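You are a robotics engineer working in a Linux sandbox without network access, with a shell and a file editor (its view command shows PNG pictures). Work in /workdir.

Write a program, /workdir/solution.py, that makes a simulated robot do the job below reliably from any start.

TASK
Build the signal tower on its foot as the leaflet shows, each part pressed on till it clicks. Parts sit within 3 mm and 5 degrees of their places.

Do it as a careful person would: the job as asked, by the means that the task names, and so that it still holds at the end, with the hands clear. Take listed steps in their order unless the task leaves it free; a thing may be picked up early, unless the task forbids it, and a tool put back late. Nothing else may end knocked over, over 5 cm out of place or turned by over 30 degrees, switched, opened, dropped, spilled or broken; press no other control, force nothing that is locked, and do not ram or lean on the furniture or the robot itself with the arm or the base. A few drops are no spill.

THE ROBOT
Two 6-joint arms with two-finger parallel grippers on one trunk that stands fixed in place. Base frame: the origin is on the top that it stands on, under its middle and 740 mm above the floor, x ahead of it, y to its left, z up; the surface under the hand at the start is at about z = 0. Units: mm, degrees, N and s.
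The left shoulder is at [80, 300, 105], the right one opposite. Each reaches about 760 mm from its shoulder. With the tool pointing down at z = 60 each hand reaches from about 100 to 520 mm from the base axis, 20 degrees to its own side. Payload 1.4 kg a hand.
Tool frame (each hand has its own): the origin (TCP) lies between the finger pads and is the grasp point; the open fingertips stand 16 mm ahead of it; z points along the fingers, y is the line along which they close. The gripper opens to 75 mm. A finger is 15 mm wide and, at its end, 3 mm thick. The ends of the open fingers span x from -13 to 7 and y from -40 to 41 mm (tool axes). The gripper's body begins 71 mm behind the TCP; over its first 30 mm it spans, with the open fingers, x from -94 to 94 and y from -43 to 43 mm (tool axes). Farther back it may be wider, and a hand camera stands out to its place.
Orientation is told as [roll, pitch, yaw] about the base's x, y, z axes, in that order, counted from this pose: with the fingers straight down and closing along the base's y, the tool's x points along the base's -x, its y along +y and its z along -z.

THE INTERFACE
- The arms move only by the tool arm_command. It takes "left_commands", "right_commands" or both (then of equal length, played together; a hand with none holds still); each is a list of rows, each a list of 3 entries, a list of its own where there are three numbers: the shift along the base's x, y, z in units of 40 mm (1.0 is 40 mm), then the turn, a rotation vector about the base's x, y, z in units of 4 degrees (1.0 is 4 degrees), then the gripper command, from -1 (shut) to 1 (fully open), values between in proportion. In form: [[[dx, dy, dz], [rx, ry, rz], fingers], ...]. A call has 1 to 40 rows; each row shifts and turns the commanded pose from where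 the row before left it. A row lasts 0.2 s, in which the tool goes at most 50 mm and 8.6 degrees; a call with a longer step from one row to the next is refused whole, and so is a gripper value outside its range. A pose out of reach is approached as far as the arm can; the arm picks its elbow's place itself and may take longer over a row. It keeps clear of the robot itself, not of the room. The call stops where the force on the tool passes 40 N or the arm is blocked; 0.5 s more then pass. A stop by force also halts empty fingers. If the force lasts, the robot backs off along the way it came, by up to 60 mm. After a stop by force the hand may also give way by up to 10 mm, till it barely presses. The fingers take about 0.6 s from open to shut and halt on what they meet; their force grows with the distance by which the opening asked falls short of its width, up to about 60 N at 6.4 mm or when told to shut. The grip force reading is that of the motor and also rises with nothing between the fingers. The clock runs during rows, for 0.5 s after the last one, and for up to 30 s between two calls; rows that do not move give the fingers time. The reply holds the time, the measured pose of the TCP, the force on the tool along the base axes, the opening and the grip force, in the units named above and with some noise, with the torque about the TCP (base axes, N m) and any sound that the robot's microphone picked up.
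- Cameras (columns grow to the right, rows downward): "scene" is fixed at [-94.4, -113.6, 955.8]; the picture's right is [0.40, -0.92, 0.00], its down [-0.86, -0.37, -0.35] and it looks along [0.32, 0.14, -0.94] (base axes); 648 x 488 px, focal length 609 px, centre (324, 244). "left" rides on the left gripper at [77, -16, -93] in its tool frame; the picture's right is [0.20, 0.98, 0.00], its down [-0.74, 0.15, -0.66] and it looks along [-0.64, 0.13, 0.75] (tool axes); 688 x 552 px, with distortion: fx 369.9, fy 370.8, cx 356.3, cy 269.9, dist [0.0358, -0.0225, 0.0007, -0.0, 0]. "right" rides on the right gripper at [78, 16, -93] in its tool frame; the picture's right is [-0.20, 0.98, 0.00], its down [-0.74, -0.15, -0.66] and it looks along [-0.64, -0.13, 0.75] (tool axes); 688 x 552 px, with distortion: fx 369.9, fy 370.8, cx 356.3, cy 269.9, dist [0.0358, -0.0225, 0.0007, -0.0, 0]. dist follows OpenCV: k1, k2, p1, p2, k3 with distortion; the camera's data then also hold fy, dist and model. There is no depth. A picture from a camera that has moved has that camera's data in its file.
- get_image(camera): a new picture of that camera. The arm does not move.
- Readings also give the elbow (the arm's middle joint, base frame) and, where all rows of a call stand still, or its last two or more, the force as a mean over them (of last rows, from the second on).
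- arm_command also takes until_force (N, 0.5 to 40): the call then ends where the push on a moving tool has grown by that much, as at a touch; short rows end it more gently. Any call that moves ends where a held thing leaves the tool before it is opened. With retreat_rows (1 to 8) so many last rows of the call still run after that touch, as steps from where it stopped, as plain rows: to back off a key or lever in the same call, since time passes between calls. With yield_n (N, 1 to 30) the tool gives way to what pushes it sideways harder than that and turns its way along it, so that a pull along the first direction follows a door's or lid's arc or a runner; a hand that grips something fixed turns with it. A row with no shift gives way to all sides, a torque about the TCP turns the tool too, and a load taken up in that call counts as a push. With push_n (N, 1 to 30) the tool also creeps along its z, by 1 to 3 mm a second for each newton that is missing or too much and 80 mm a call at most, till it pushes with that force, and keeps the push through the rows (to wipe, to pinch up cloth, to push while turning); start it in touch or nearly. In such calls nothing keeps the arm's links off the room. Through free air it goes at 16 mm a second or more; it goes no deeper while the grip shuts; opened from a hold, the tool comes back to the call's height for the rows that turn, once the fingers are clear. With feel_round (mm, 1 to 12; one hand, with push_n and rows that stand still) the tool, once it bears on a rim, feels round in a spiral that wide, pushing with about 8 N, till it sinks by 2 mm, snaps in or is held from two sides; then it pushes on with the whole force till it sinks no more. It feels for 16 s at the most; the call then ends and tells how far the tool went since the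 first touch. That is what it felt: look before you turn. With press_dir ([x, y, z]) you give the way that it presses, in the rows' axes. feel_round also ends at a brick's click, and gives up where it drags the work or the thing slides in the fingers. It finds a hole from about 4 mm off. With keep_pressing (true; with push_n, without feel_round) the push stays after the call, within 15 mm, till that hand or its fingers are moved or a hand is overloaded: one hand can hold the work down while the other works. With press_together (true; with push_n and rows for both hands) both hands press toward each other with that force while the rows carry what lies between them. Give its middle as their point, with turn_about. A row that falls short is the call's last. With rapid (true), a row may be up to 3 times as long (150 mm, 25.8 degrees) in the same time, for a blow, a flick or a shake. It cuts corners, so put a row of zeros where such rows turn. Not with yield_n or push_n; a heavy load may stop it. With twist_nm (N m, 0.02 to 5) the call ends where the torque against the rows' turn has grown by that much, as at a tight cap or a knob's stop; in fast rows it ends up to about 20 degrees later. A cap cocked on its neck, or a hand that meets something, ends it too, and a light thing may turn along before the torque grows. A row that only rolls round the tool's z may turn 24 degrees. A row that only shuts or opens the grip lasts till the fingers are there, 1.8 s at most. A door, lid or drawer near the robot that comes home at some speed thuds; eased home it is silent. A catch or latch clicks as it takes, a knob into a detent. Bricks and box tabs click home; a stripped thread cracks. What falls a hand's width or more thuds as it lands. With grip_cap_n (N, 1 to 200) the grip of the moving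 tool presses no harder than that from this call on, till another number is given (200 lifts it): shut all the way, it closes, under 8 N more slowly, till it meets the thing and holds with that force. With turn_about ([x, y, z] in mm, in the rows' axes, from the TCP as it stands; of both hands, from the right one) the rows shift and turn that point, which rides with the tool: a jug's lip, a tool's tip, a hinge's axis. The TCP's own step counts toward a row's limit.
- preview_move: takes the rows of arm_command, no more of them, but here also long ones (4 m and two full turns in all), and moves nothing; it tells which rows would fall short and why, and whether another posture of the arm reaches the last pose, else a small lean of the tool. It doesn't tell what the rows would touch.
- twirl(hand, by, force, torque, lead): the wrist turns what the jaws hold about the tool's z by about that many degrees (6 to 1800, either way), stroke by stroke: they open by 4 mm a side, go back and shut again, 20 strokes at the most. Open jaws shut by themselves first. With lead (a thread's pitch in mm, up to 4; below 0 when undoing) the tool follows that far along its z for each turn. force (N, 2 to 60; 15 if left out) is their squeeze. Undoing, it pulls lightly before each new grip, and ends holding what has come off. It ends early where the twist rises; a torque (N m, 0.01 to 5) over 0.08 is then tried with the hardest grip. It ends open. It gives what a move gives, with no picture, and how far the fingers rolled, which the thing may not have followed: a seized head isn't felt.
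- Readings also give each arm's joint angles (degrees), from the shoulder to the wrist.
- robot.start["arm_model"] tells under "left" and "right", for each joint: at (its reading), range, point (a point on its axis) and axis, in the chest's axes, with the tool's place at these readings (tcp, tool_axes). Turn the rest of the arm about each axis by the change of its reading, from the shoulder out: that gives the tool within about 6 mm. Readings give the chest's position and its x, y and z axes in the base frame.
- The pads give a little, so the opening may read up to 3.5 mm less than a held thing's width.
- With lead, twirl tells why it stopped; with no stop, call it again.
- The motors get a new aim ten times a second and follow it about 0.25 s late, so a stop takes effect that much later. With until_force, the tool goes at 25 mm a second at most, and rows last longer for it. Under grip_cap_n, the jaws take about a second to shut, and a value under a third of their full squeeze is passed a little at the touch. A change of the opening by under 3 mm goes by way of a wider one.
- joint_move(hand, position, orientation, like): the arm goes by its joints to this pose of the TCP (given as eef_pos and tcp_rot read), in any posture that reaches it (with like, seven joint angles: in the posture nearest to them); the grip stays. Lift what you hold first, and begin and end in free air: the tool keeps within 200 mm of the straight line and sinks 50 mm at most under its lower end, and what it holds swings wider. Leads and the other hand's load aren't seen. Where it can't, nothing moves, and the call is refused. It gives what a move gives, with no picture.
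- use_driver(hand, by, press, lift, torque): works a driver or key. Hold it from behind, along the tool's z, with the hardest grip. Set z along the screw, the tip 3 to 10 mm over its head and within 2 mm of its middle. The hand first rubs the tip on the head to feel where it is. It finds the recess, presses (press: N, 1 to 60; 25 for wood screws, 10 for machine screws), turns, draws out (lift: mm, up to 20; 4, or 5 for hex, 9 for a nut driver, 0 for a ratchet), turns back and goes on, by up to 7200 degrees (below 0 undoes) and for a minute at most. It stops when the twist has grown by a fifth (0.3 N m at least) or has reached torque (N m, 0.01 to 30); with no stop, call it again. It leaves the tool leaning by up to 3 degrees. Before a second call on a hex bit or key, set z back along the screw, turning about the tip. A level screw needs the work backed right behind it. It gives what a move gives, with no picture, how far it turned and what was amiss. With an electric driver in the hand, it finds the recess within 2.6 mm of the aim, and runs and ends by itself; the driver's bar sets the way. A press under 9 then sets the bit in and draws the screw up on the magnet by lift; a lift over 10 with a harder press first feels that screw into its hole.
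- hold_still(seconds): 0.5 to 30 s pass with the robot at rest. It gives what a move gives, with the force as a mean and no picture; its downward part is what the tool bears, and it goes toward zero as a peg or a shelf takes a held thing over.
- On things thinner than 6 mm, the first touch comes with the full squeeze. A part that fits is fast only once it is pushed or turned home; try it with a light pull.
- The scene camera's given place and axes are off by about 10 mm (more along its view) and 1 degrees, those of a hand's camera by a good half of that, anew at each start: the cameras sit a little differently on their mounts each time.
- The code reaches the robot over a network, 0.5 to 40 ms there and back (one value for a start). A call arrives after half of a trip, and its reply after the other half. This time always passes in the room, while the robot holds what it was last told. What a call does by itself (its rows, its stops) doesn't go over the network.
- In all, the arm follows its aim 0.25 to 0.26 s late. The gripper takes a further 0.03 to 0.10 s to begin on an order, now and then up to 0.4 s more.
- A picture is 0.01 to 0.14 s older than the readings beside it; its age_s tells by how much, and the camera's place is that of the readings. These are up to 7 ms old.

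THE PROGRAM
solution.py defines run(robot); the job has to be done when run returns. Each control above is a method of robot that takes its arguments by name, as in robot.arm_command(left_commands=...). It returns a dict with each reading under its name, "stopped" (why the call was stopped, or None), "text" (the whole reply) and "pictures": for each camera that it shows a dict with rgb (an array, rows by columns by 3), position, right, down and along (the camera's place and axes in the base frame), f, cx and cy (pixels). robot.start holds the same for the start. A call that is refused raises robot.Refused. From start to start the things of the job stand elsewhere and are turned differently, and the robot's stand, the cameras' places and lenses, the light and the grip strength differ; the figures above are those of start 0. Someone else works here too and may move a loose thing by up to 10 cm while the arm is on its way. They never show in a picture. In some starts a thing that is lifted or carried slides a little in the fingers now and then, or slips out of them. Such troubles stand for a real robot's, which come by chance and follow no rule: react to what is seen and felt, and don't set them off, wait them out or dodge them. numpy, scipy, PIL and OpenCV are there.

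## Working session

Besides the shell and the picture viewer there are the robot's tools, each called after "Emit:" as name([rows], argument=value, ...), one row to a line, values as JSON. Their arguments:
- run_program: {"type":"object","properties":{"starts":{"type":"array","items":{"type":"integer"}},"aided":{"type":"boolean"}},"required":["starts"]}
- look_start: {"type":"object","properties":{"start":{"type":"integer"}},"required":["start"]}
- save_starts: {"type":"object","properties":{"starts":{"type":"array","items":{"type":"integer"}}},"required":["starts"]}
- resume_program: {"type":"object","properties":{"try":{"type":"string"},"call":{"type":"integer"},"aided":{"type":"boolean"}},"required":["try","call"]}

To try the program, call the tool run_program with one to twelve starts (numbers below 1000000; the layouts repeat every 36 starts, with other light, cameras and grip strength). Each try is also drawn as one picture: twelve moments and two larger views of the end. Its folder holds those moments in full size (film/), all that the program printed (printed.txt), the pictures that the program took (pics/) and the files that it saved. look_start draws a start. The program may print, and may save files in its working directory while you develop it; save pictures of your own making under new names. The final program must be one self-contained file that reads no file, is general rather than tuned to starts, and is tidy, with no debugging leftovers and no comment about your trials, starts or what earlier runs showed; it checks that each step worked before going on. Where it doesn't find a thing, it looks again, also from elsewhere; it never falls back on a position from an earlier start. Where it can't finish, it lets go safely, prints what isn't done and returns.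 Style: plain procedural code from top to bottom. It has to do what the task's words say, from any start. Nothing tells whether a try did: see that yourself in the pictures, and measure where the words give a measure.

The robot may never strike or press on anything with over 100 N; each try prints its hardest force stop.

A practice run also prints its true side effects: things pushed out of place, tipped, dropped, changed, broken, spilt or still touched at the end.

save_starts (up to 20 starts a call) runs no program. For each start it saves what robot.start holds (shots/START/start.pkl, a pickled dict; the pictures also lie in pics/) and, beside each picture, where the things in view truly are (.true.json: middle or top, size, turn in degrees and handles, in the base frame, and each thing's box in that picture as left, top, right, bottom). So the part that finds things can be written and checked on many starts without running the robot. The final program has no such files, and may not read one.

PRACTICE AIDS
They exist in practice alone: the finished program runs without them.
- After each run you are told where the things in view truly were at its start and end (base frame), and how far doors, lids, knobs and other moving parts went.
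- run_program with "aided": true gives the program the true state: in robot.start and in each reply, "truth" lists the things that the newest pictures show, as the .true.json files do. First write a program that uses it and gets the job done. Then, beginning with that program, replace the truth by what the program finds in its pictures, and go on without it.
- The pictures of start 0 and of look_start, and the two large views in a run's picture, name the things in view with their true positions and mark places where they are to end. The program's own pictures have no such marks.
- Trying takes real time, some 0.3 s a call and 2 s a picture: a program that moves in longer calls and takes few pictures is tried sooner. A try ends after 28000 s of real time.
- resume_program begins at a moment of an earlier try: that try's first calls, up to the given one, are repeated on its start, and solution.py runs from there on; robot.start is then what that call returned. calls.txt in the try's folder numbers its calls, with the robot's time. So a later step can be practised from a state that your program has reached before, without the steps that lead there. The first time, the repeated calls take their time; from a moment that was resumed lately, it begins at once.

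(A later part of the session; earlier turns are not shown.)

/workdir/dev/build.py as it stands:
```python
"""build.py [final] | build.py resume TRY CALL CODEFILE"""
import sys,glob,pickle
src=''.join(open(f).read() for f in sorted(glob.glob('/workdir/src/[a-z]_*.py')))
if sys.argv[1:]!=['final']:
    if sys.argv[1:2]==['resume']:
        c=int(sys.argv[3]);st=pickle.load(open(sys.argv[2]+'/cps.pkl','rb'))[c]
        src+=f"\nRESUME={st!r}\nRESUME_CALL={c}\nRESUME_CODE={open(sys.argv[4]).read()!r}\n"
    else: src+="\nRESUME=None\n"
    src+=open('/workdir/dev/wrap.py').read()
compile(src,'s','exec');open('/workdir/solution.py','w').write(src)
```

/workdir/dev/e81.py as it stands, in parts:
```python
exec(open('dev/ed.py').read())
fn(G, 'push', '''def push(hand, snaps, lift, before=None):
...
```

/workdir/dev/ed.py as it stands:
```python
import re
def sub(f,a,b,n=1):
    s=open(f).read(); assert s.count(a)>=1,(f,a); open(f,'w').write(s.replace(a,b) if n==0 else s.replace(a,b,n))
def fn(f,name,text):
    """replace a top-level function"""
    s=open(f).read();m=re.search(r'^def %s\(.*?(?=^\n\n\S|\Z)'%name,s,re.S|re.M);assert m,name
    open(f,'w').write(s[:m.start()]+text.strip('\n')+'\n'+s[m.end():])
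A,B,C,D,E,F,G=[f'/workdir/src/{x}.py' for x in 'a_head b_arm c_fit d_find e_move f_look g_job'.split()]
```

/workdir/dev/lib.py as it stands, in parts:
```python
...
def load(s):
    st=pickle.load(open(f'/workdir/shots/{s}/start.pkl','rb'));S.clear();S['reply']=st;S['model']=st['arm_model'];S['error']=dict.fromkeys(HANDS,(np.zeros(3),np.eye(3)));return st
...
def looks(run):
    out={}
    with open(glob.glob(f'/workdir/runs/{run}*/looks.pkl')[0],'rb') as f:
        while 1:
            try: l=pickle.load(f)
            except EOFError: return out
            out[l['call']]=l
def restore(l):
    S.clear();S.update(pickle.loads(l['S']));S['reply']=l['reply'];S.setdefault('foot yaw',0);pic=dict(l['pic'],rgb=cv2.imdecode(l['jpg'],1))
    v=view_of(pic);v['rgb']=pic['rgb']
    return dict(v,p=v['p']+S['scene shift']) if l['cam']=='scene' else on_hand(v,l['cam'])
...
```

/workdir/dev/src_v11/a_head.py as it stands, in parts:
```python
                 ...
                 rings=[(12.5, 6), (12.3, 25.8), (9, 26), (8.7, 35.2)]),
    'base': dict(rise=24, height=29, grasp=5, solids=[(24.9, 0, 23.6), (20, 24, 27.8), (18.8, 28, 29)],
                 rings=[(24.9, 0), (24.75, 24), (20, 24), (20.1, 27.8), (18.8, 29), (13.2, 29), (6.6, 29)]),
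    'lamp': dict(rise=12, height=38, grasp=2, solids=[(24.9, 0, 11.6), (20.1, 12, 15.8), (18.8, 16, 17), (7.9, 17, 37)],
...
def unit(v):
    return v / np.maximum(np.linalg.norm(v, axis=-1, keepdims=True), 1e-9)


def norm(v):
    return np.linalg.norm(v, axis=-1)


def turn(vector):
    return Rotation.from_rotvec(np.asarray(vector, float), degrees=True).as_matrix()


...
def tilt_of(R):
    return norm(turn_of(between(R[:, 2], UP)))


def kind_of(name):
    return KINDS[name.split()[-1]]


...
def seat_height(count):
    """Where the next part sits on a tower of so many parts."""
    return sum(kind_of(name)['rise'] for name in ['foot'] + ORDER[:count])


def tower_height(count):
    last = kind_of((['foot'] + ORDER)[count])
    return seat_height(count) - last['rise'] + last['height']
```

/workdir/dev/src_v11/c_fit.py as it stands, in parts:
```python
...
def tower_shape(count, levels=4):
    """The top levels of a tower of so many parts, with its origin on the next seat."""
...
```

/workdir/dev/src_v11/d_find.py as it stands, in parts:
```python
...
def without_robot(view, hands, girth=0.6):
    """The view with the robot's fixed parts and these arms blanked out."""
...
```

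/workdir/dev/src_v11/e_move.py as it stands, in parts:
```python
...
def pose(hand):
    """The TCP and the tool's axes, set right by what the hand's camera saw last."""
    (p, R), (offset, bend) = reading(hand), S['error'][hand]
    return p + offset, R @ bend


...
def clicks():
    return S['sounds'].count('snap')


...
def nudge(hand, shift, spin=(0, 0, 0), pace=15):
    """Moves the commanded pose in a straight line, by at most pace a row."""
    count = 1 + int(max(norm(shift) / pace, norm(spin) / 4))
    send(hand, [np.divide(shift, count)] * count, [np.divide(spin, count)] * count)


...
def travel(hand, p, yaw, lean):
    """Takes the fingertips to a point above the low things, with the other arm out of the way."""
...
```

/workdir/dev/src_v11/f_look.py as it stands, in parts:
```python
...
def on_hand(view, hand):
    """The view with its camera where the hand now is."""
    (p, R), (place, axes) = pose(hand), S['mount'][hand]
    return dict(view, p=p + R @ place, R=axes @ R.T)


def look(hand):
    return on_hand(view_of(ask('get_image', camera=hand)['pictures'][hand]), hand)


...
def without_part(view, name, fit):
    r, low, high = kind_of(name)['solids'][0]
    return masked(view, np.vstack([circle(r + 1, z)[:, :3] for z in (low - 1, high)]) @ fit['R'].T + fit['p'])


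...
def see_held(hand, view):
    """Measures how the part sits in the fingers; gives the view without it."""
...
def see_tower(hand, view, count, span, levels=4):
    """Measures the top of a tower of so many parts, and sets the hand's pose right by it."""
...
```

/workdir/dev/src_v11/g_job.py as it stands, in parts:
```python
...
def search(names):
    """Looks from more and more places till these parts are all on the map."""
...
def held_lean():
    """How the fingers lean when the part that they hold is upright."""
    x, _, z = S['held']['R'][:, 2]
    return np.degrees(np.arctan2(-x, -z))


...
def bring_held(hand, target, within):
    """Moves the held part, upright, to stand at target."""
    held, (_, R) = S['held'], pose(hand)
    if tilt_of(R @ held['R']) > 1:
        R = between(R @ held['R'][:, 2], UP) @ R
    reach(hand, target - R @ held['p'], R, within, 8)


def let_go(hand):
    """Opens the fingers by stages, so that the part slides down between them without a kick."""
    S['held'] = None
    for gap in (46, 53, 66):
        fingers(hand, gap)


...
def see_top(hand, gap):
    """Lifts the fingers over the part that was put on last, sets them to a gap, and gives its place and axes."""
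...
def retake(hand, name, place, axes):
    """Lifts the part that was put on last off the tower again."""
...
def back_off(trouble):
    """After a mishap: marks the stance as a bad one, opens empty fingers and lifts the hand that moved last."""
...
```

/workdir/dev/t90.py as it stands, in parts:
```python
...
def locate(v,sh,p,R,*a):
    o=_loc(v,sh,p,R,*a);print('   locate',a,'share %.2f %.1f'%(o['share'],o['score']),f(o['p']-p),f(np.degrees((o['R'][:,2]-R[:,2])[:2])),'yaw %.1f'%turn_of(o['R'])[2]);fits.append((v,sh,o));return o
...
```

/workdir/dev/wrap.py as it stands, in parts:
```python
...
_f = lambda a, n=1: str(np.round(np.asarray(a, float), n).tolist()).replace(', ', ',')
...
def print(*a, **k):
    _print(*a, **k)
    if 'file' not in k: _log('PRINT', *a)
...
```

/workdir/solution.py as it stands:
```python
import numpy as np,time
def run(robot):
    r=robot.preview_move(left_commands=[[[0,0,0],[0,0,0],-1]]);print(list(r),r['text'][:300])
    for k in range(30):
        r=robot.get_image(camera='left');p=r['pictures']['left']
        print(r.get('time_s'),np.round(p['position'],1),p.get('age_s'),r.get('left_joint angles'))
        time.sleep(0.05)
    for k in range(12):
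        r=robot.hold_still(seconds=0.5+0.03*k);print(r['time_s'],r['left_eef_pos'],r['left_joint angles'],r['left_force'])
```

```bash
cd /workdir && cat > dev/t92.py <<'E'
import glob,re,numpy as np
from scipy.spatial.transform import Rotation as Ro
A=[];B=[]
for f in sorted(glob.glob('runs/0[4-7]*/log.txt')):
    txt=open(f).read().split('\n');built=None;state=None;looks=0
    for i,ln in enumerate(txt):
        m=re.search(r'STEP built (\d+)',ln)
        if m: built=int(m[1])
        m=re.search(r'MOUNT (\w+) (\S+)',ln)
        if m: yaw=float(m[2]);hand=m[1];looks=0;n=built;tr=None;first=True
        m=re.search(r"pic \w+ .*\('black ter', (\[.*?\]), ([\d.]+), \d+\)",ln)
        if m: tr=np.r_[eval(m[1])[:2],float(m[2])]
        m=re.search(r'tower err .* off (\S+) tilt',ln)
        if m and built is not None:
            off=np.array(eval(m[1]));looks+=1
            if built==0 and tr is not None and off[2]<22:
                foot=np.array([280,round((tr[1]+30)/100)*100-30,26]);e=(tr-foot-off)@Ro.from_euler('z',yaw,degrees=True).as_matrix();A.append(e)
        if 'SEE_TOP' in ln and looks and first:
            first=False
            for l2 in txt[i:i+14]:
                m=re.search(r'locate \(12, 6.0\) share (\S+) \S+ d (\S+) tilt (\S+)',l2)
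                if m:
                    Rz=Ro.from_euler('z',yaw,degrees=True).as_matrix();B.append((n,looks,*(off@Rz),*(np.array(eval(m[2]))@Rz),np.linalg.norm(eval(m[3])),f.split('/')[1]));break
A=np.array(A);print('true-est base',len(A),A.mean(0).round(2),A.std(0).round(2))
N=np.array([b[:-1] for b in B])
for n in range(9):
    k=N[N[:,0]==n];print(n,len(k),'looks',np.bincount(k[:,1].astype(int))[3:],'off',k[:,2:5].mean(0).round(1),k[:,2:5].std(0).round(1),'after',np.median(k[:,5:8],0).round(1),k[:,5:8].std(0).round(1),'tilt>5:',(k[:,8]>5).sum())
for b in B:
    if b[8]>4 or b[7]>4 or b[1]>=8: print(np.round(b[:-1],1).tolist(),b[-1])
E
python3 dev/t92.py
```

```text
true-est base 3 [ 0.43  0.19 -0.93] [0.3  0.17 0.05]
0 84 looks [ 0 70  4  2  1  0  0  4  2  0  0  0  0  0  0  0  0  0  0  1] off [-0.2  0.   7.3] [0.5 0.4 0.6] after [-1.1  0.2  1.6] [0.8 0.8 0.7] tilt>5: 0
1 83 looks [69  7  3  2  2] off [-0.2 -0.1  7.3] [0.4 0.4 0.6] after [-0.3 -0.3  0.5] [0.4 0.8 0.7] tilt>5: 0
2 83 looks [ 0 67 12  4] off [-0.1  0.1  7.5] [0.4 0.5 0.6] after [-0.7  0.2  1. ] [0.4 0.8 0.5] tilt>5: 1
3 82 looks [59 17  3  1  2] off [-0.2 -0.   7.7] [0.4 0.5 0.7] after [-0.5  0.2  0.6] [0.4 0.9 1. ] tilt>5: 0
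4 81 looks [ 0 68  9  4] off [-0.1 -0.1  7.5] [0.3 0.5 0.7] after [-0.6 -0.2  0.7] [0.5 0.7 0.4] tilt>5: 0
5 83 looks [67 10  4  1  1] off [-0.1  0.1  7.5] [0.3 0.5 0.5] after [-0.3  0.1  0.2] [0.6 0.9 0.6] tilt>5: 0
6 83 looks [ 0 68 13  0  2] off [-0.1 -0.1  7.6] [0.4 0.5 0.5] after [-0.1 -0.1  0.4] [0.5 1.3 0.3] tilt>5: 0
7 81 looks [63 17  1] off [-0.3 -0.1  7.5] [0.4 0.5 0.5] after [-0.1 -0.   0.6] [0.4 0.7 0.4] tilt>5: 0
8 81 looks [68  9  4] off [-0.1 -0.   7.5] [0.4 0.5 0.6] after [-0.  -0.   0.9] [0.4 0.8 0.3] tilt>5: 0
[0.0, 11.0, 0.9, 0.1, 6.8, 0.1, -0.7, -0.2, 0.7] 042_start200
[0.0, 10.0, -0.2, 0.3, 7.9, -2.1, -0.1, 2.1, 0.4] 042_start203
[0.0, 22.0, -1.9, 0.3, 6.7, -5.0, 0.7, 2.6, 2.4] 042_start205
[0.0, 10.0, 0.2, 0.2, 5.7, -1.1, -0.4, 0.4, 0.6] 042_start206
[0.0, 10.0, -0.4, 0.1, 7.1, -0.8, -0.2, 2.0, 0.1] 042_start214
[0.0, 10.0, -0.2, -0.7, 6.6, -0.5, -0.3, 0.5, 0.6] 042_start215
[0.0, 11.0, -1.5, 0.3, 7.0, -2.9, -0.1, 2.1, 1.6] 047_start232
[3.0, 3.0, -0.4, 0.1, 9.4, -0.4, -2.4, 7.3, 3.3] 047_start240
[3.0, 7.0, -0.6, 0.4, 7.4, -2.5, 0.6, 5.0, 1.0] 047_start240
[0.0, 4.0, 0.1, 0.9, 6.5, -0.4, 0.8, 4.1, 2.0] 053_start260
[2.0, 5.0, 0.2, 0.8, 7.6, 1.5, 0.5, 3.0, 5.6] 068_start336
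```

```bash
cd /workdir && ls runs/072_start383/pics | grep right | tr '\n' ' ' | cut -c1-900; python3 - <<'E'
import cv2,numpy as np,glob,json
best=[]
for f in glob.glob('runs/072_start383/pics/*t.json'):
    n=int(f.split('/')[-1][:3])
    if n<121: continue
    j=json.load(open(f));Q=np.array([j['right'],j['down'],j['along']])@(np.array([304,-198,29])-j['position'])
    u,v=Q[:2]/Q[2]*j['f']+[j['cx'],j['cy']]
    if Q[2]>0 and 70<u<620 and 70<v<300: best.append((np.linalg.norm(Q),f,int(u),int(v)))
ims=[]
for d,f,u,v in sorted(best)[:4]:
    im=cv2.imread(f[:-5]+'.png')[max(v-90,0):max(v-90,0)+180,max(u-90,0):max(u-90,0)+180];im=(255*(im/255.)**.45).astype(np.uint8);ims.append(cv2.resize(im,(450,450),interpolation=cv2.INTER_CUBIC));print(d,f)
cv2.imwrite('dev/v.png',np.hstack(ims))
E
```

```text
000_right.json 000_right.png 002_right.json 002_right.png 009_right.json 009_right.png 019_right.json 019_right.png 023_right.json 023_right.png 026_right.json 026_right.png 032_right.json 032_right.png 034_right.json 034_right.png 044_right.json 044_right.png 129_right.json 129_right.png 137_right.json 137_right.png 145_right.json 145_right.png 148_right.json 148_right.png 156_right.json 156_right.png 166_right.json 166_right.png 175_right.json 175_right.png 178_right.json 178_right.png 187_right.json 187_right.png 195_right.json 195_right.png 203_right.json 203_right.png 206_right.json 206_right.png 214_right.json 214_right.png 222_right.json 222_right.png 232_right.json 232_right.png 240_right.json 240_right.png 248_right.json 248_right.png 251_right.json 251_right.png 259_right.json 259_right.png 267_right.json 267_right.png 275_right.json 275_right.png 278_right.json 278_right.png 2
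245.35811339873905 runs/072_start383/pics/259_right.json
246.10784340354923 runs/072_start383/pics/156_right.json
246.1124686979036 runs/072_start383/pics/457_right.json
247.34933305497572 runs/072_start383/pics/358_right.json
```

View /workdir/dev/v.png

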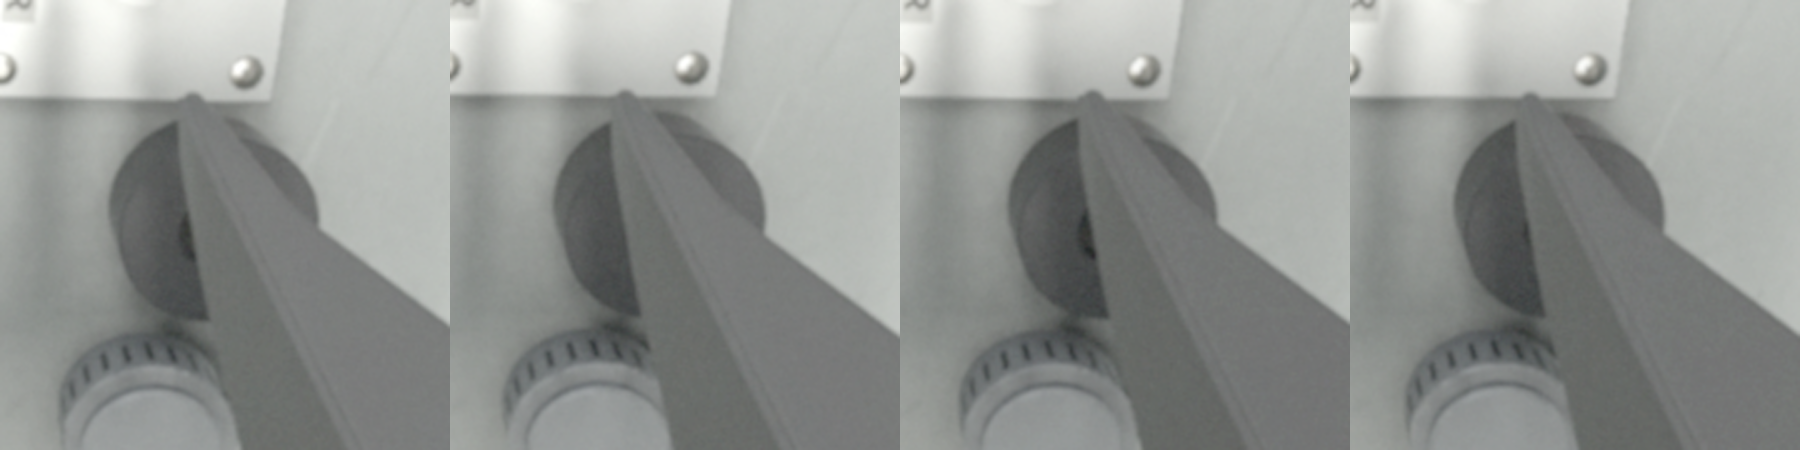

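```bash
cd /workdir && nproc && cat > dev/t93.py <<'E'
exec(open('/workdir/dev/lib.py').read())
from multiprocessing import Pool
def one(d):
    out=[]
    with open(d+'/looks.pkl','rb') as f:
        while 1:
            try: l=pickle.load(f)
            except EOFError: break
            s=pickle.loads(l['S'])
            if s['built']>1: break
            if s['built']==1 and not s['held'] and l['cam']!='scene' and l['reply'][l['cam']+'_finger_gap']<5:
                v=restore(l);seat=S['foot']+26*UP;res=[]
                for r in RS:
                    k=dict(KINDS['base']);k['solids']=[(r,0,23.6)]+k['solids'][1:];k['rings']=[(r,0),(r-.15,24)]+k['rings'][2:]
                    b=locate(v,k,seat+UP,np.eye(3),6,2);res.append(b)
                v2=without_robot(without_part(v,'black base',b),[l['cam']]) if 0 else without_part(v,'black base',b)
                a=locate(v2,tower_shape(0),seat,turn(S['foot yaw']*UP),6,1.5)
                h=unit((seat-v['p'])*[1,1,0]);F=np.array([h,np.cross(UP,h),UP])
                return np.r_[a['share'],np.ravel([F@(b['p']-a['p']) for b in res])]
RS=(24.9,25.05)
D=sorted(d[:-10] for d in glob.glob('/workdir/runs/0[67]*/looks.pkl'))
with Pool(4) as P: X=np.array([x for x in P.map(one,D) if x is not None])
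X=X[X[:,0]>.55];print(len(X),np.median(X,0).round(2),X.std(0).round(2));print(np.sort(X[:,1]).round(1))
E
time python3 dev/t93.py
```

```text
2
49 [ 0.78 -1.02  0.15  2.79 -0.61  0.15  2.5 ] [0.07 0.6  0.25 0.63 0.56 0.24 0.65]
[-1.6 -1.6 -1.5 -1.5 -1.4 -1.4 -1.3 -1.3 -1.3 -1.3 -1.3 -1.2 -1.2 -1.2
 -1.1 -1.1 -1.1 -1.1 -1.1 -1.1 -1.1 -1.  -1.  -1.  -1.  -1.  -1.  -0.9
 -0.9 -0.9 -0.9 -0.8 -0.8 -0.8 -0.8 -0.8 -0.7 -0.7 -0.7 -0.7 -0.7 -0.4
 -0.1 -0.1 -0.   0.   0.2  0.4  1.9]
real	0m11.611s
user	0m19.834s
sys	0m2.238s
```

```bash
cd /workdir && cat > dev/t94.py <<'E'
exec(open('/workdir/dev/lib.py').read())
from multiprocessing import Pool
def var(sr,sz):
    k=dict(KINDS['base']);k['solids']=[(r*sr,a*sz,b*sz) for r,a,b in k['solids']];k['rings']=[(r*sr,z*sz) for r,z in k['rings']];return k
def var2(a,b):
    k=dict(KINDS['base']);k['solids']=[(a,0,23.6)]+k['solids'][1:];k['rings']=[(a,0),(b,24)]+k['rings'][2:];return k
V=[var(1,1),var(1.005,1),var(1.01,1),var(1.005,1.005),var(1.01,1.01),var2(25.05,24.9),var2(25.1,24.75),var2(25.2,25)]
def one(d):
    seen=0
    with open(d+'/looks.pkl','rb') as f:
        while 1:
            try: l=pickle.load(f)
            except EOFError: break
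            s=pickle.loads(l['S'])
            if s['built']>1: break
            if s['built']==1 and s['held'] and l['cam']!='scene':
                v=restore(l);seat=S['foot']+26*UP
                if norm((pose(l['cam'])[0]-seat)[:2])>30: continue
                v=see_held(l['cam'],v);see_tower(l['cam'],v,1,30);v=on_hand(v,l['cam'])
                res=[locate(v,k,seat,np.eye(3),6,2) for k in V]
                a=locate(without_part(v,'black base',res[0]),tower_shape(0),seat,turn(S['foot yaw']*UP),6,1.5)
                h=unit((seat-v['p'])*[1,1,0]);F=np.array([h,np.cross(UP,h),UP])
                return np.r_[a['share'],np.ravel([np.r_[F@(b['p']-a['p']),b['score']] for b in res])]
D=sorted(d[:-10] for d in glob.glob('/workdir/runs/0[567]*/looks.pkl'))
with Pool(2) as P: X=np.array([x for x in P.map(one,D) if x is not None])
X=X[X[:,0]>.55];print(len(X));print(np.c_[np.median(X[:,1:],0).reshape(-1,4),X[:,1:].std(0).reshape(-1,4)].round(2))
E
time python3 dev/t94.py
```

```text
61
[[-0.32  0.06  0.74 11.06  0.41  0.18  0.65  2.26]
 [ 0.04  0.07  0.27 11.11  0.41  0.18  0.62  2.27]
 [ 0.4   0.06 -0.12 11.09  0.41  0.18  0.6   1.98]
 [ 0.05  0.07  0.14 11.21  0.41  0.18  0.62  2.28]
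 [ 0.52  0.07 -0.35 11.19  0.43  0.18  0.62  1.99]
 [ 0.12  0.06  0.25 10.67  0.42  0.18  0.64  1.89]
 [ 0.1   0.06  0.34 10.78  0.41  0.18  0.63  2.24]
 [ 0.5   0.06 -0.04 10.17  0.44  0.18  0.63  1.79]]
real	1m3.701s
user	1m54.138s
sys	0m3.219s
```

```bash
cd /workdir && python3 - <<'E'
exec(open('dev/ed.py').read())
sub(A,'''    'base': dict(rise=24, height=29, grasp=5, solids=[(24.9, 0, 23.6), (20, 24, 27.8), (18.8, 28, 29)],
                 rings=[(24.9, 0), (24.75, 24), (20, 24), (20.1, 27.8), (18.8, 29), (13.2, 29), (6.6, 29)]),''',
'''    'base': dict(rise=24, height=29, grasp=5, solids=[(25, 0, 23.7), (20.1, 24.1, 27.9), (18.9, 28.1, 29.1)],
                 rings=[(25, 0), (24.9, 24.1), (20.1, 24.1), (20.2, 27.9), (18.9, 29.1), (13.3, 29.1), (6.6, 29.1)]),''')
fn(G,'mount','''def line_up(hand, height, within):
    """Brings the held part to a height over its seat; gives how far from the seat it is then seen, and its tilt."""
    seat = S['foot'] + seat_height(S['built']) * UP
    bring_held(hand, seat + height * UP, within)
    see_tower(hand, see_held(hand, look(hand)), S['built'], 4)
    p, R = pose(hand)
    return p + R @ S['held']['p'] - seat, tilt_of(R @ S['held']['R'])


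def mount(hand, yaw):
    """Lines the held part up with the tower and lets it go onto the spigot.

    The part does not touch the tower while it is gripped, for a push from the side opens the joints below.
    Only the base, which could tip off the foot's thin spigot, is first lowered well over it.
    """
    count, name = S['built'], S['held']['name']
    top, last, snaps = tower_height(count) - seat_height(count), 7.5 if count else 12, clicks()
    travel(hand, S['foot'] + (tower_height(count) + kind_of(name)['grasp'] + 28) * UP, yaw, held_lean())
    see_tower(hand, see_held(hand, look(hand)), count, 30)
    for height in [top + 9] + [13] * (top > 13):
        line_up(hand, height, 2)
    for _ in range(5):
        off, tilt = line_up(hand, last, 0.6)
        if norm(off[:2]) < 1 and off[2] < last + 2 and tilt < 2:
            break
    if count == 0 and line_up(hand, 4.5, 2)[0][2] > 7:
        raise RuntimeError(f'the {name} does not go onto the foot')
    S.update(built=count + 1, presses=0, awaited=snaps + 1)
    let_go(hand)
''')
E
cat > dev/r40.py <<'E'
_lu=line_up
B=np.zeros(3)
def line_up(hand,height,within):
    if height>5: return _lu(hand,height,within)
    seat=S['foot']+26*UP
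    nudge(hand,B,pace=2)
    bring_held(hand,seat+B+height*UP,within)
    see_tower(hand,see_held(hand,look(hand)),0,4)
    p,R=pose(hand);off=p+R@S['held']['p']-seat;print('  low',_f(off),_f(S['reply'][hand+'_force']))
    return off,0
h=unit(np.array([200,-430,0.]));s=np.cross(UP,h)
for b,yaw in [(0*h,-63),(0*h,-86),(1.5*h,-86),(-1.5*h,-86),(1.5*s,-63),(-1.5*s,-63),(2.5*h,-86),(-2.5*h,-63),(2.5*s,-63),(3.5*h,-63)]:
    B=b;print('bias',_f([b@h,b@s]),yaw)
    try:
        mount('left',yaw)
        place,axes=see_top('left',0);print('  top',_f(place-S['foot']-26*UP),'%.1f'%tilt_of(axes),S['sounds'])
        retake('left','black base',place,axes)
    except RuntimeError as t:
        back_off(t);S['failed']=[]
        if not S['held']: break
E
python3 dev/build.py resume runs/073_start383 49 dev/r40.py
```

```text
(no output)
```

Emit:
resume_program(try="073_start383", call=49, aided=true)

```text
start 383: the program ran to its end; ended at 350 s after 308 calls; force stops 0; side effects: st cup is still touched; picture: runs/077_start383/film.png
truly, at the start (base frame, mm): black terminal base middle [227.0, -53.0, 15.0], turned 82.0 degrees; green lamp unit middle [169.0, -258.0, 19.0], turned 92.0 degrees; green lens middle [278.0, 63.0, 19.0], turned -22.0 degrees; yellow lamp unit middle [99.0, 164.0, 19.0], turned -121.0 degrees; yellow lens middle [297.0, -338.0, 19.0], turned 152.0 degrees; red lamp unit middle [368.0, -28.0, 19.0], turned -78.0 degrees; red lens middle [124.0, -79.0, 19.0], turned 111.0 degrees; grey buzzer middle [294.0, -261.0, 14.0], turned 93.0 degrees; white top cap middle [169.0, -165.0, 9.0], turned 18.0 degrees; orange finger pin middle [320.0, 305.0, 24.0], turned -90.0 degrees; orange finger pin middle [320.0, 345.0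, 24.0], turned -90.0 degrees; orange finger pin middle [320.0, 385.0, 24.0], turned -90.0 degrees; orange finger pin middle [320.0, 425.0, 24.0], turned -90.0 degrees; leaflet middle [549.0, 570.0, 133.0], turned -90.0 degrees; leaflet middle [559.0, 0.0, 133.0], turned -91.0 degrees
truly, at the end (base frame, mm): black terminal base middle [283.0, -135.0, 91.0], turned 86.0 degrees; green lamp unit middle [412.0, -291.0, 19.0], turned 102.0 degrees; yellow lamp unit middle [99.0, 164.0, 19.0], turned -121.0 degrees; yellow lens middle [297.0, -338.0, 19.0], turned 152.0 degrees; red lamp unit middle [368.0, -28.0, 19.0], turned -78.0 degrees; red lens middle [124.0, -79.0, 19.0], turned 111.0 degrees; grey buzzer middle [294.0, -261.0, 14.0], turned 93.0 degrees; white top cap middle [169.0, -165.0, 9.0], turned 18.0 degrees; leaflet middle [559.0, 0.0, 133.0], turned -91.0 degrees; orange finger pin middle [320.0, 305.0, 24.0], turned -90.0 degrees
bias [0.0,0.0] -63
  low [-0.4,-0.4,3.5] [1.4,0.8,0.5]
  top [0.2,0.5,2.6] 0.1 []
bias [0.0,0.0] -86
  low [-0.2,0.9,5.2] [2.1,-3.6,-0.5]
  top [-0.1,1.7,1.4] 0.4 []
bias [1.5,-0.0] -86
  low [-0.1,0.6,3.7] [-1.6,4.8,-1.6]
  top [-1.0,1.0,2.2] 0.2 []
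bias [-1.5,0.0] -86
  low [-0.0,1.1,3.3] [1.9,-2.8,0.9]
  top [-0.0,1.4,1.3] 0.5 []
bias [-0.0,1.5] -63
  low [0.0,0.4,4.8] [0.9,-3.0,0.4]
  top [-0.3,0.8,2.0] 0.1 []
bias [0.0,-1.5] -63
  low [-0.7,0.8,5.3] [2.5,-4.1,0.7]
  top [0.3,1.7,1.5] 0.1 []
bias [2.5,-0.0] -86
  low [0.2,0.5,3.7] [-3.2,6.8,-1.7]
  top [-0.4,1.1,2.8] 0.4 []
bias [-2.5,0.0] -63
  low [-1.1,2.5,7.7] [-2.0,3.0,10.3]
the black base does not go onto the foot
bias [-0.0,2.5] -63
[327] heard: pop
  low [0.1,0.6,3.1] [-1.4,1.8,-3.5]
  top [-1.6,1.4,1.5] 0.3 ['snap', 'pop']
bias [3.5,-0.0] -63
something holds the left hand back
END built 0 snaps 1 pops 1 calls 357 pics 57 real 492 cpu 24
```

```bash
cd /workdir && python3 - <<'E'
exec(open('dev/ed.py').read())
sub(G,"line_up(hand, 4.5, 2)[0][2] > 7:","line_up(hand, 5, 1.5)[0][2] > 7:")
E
rm -rf dev/src_v12; cp -r src dev/src_v12; python3 dev/build.py
```

```text
(no output)
```

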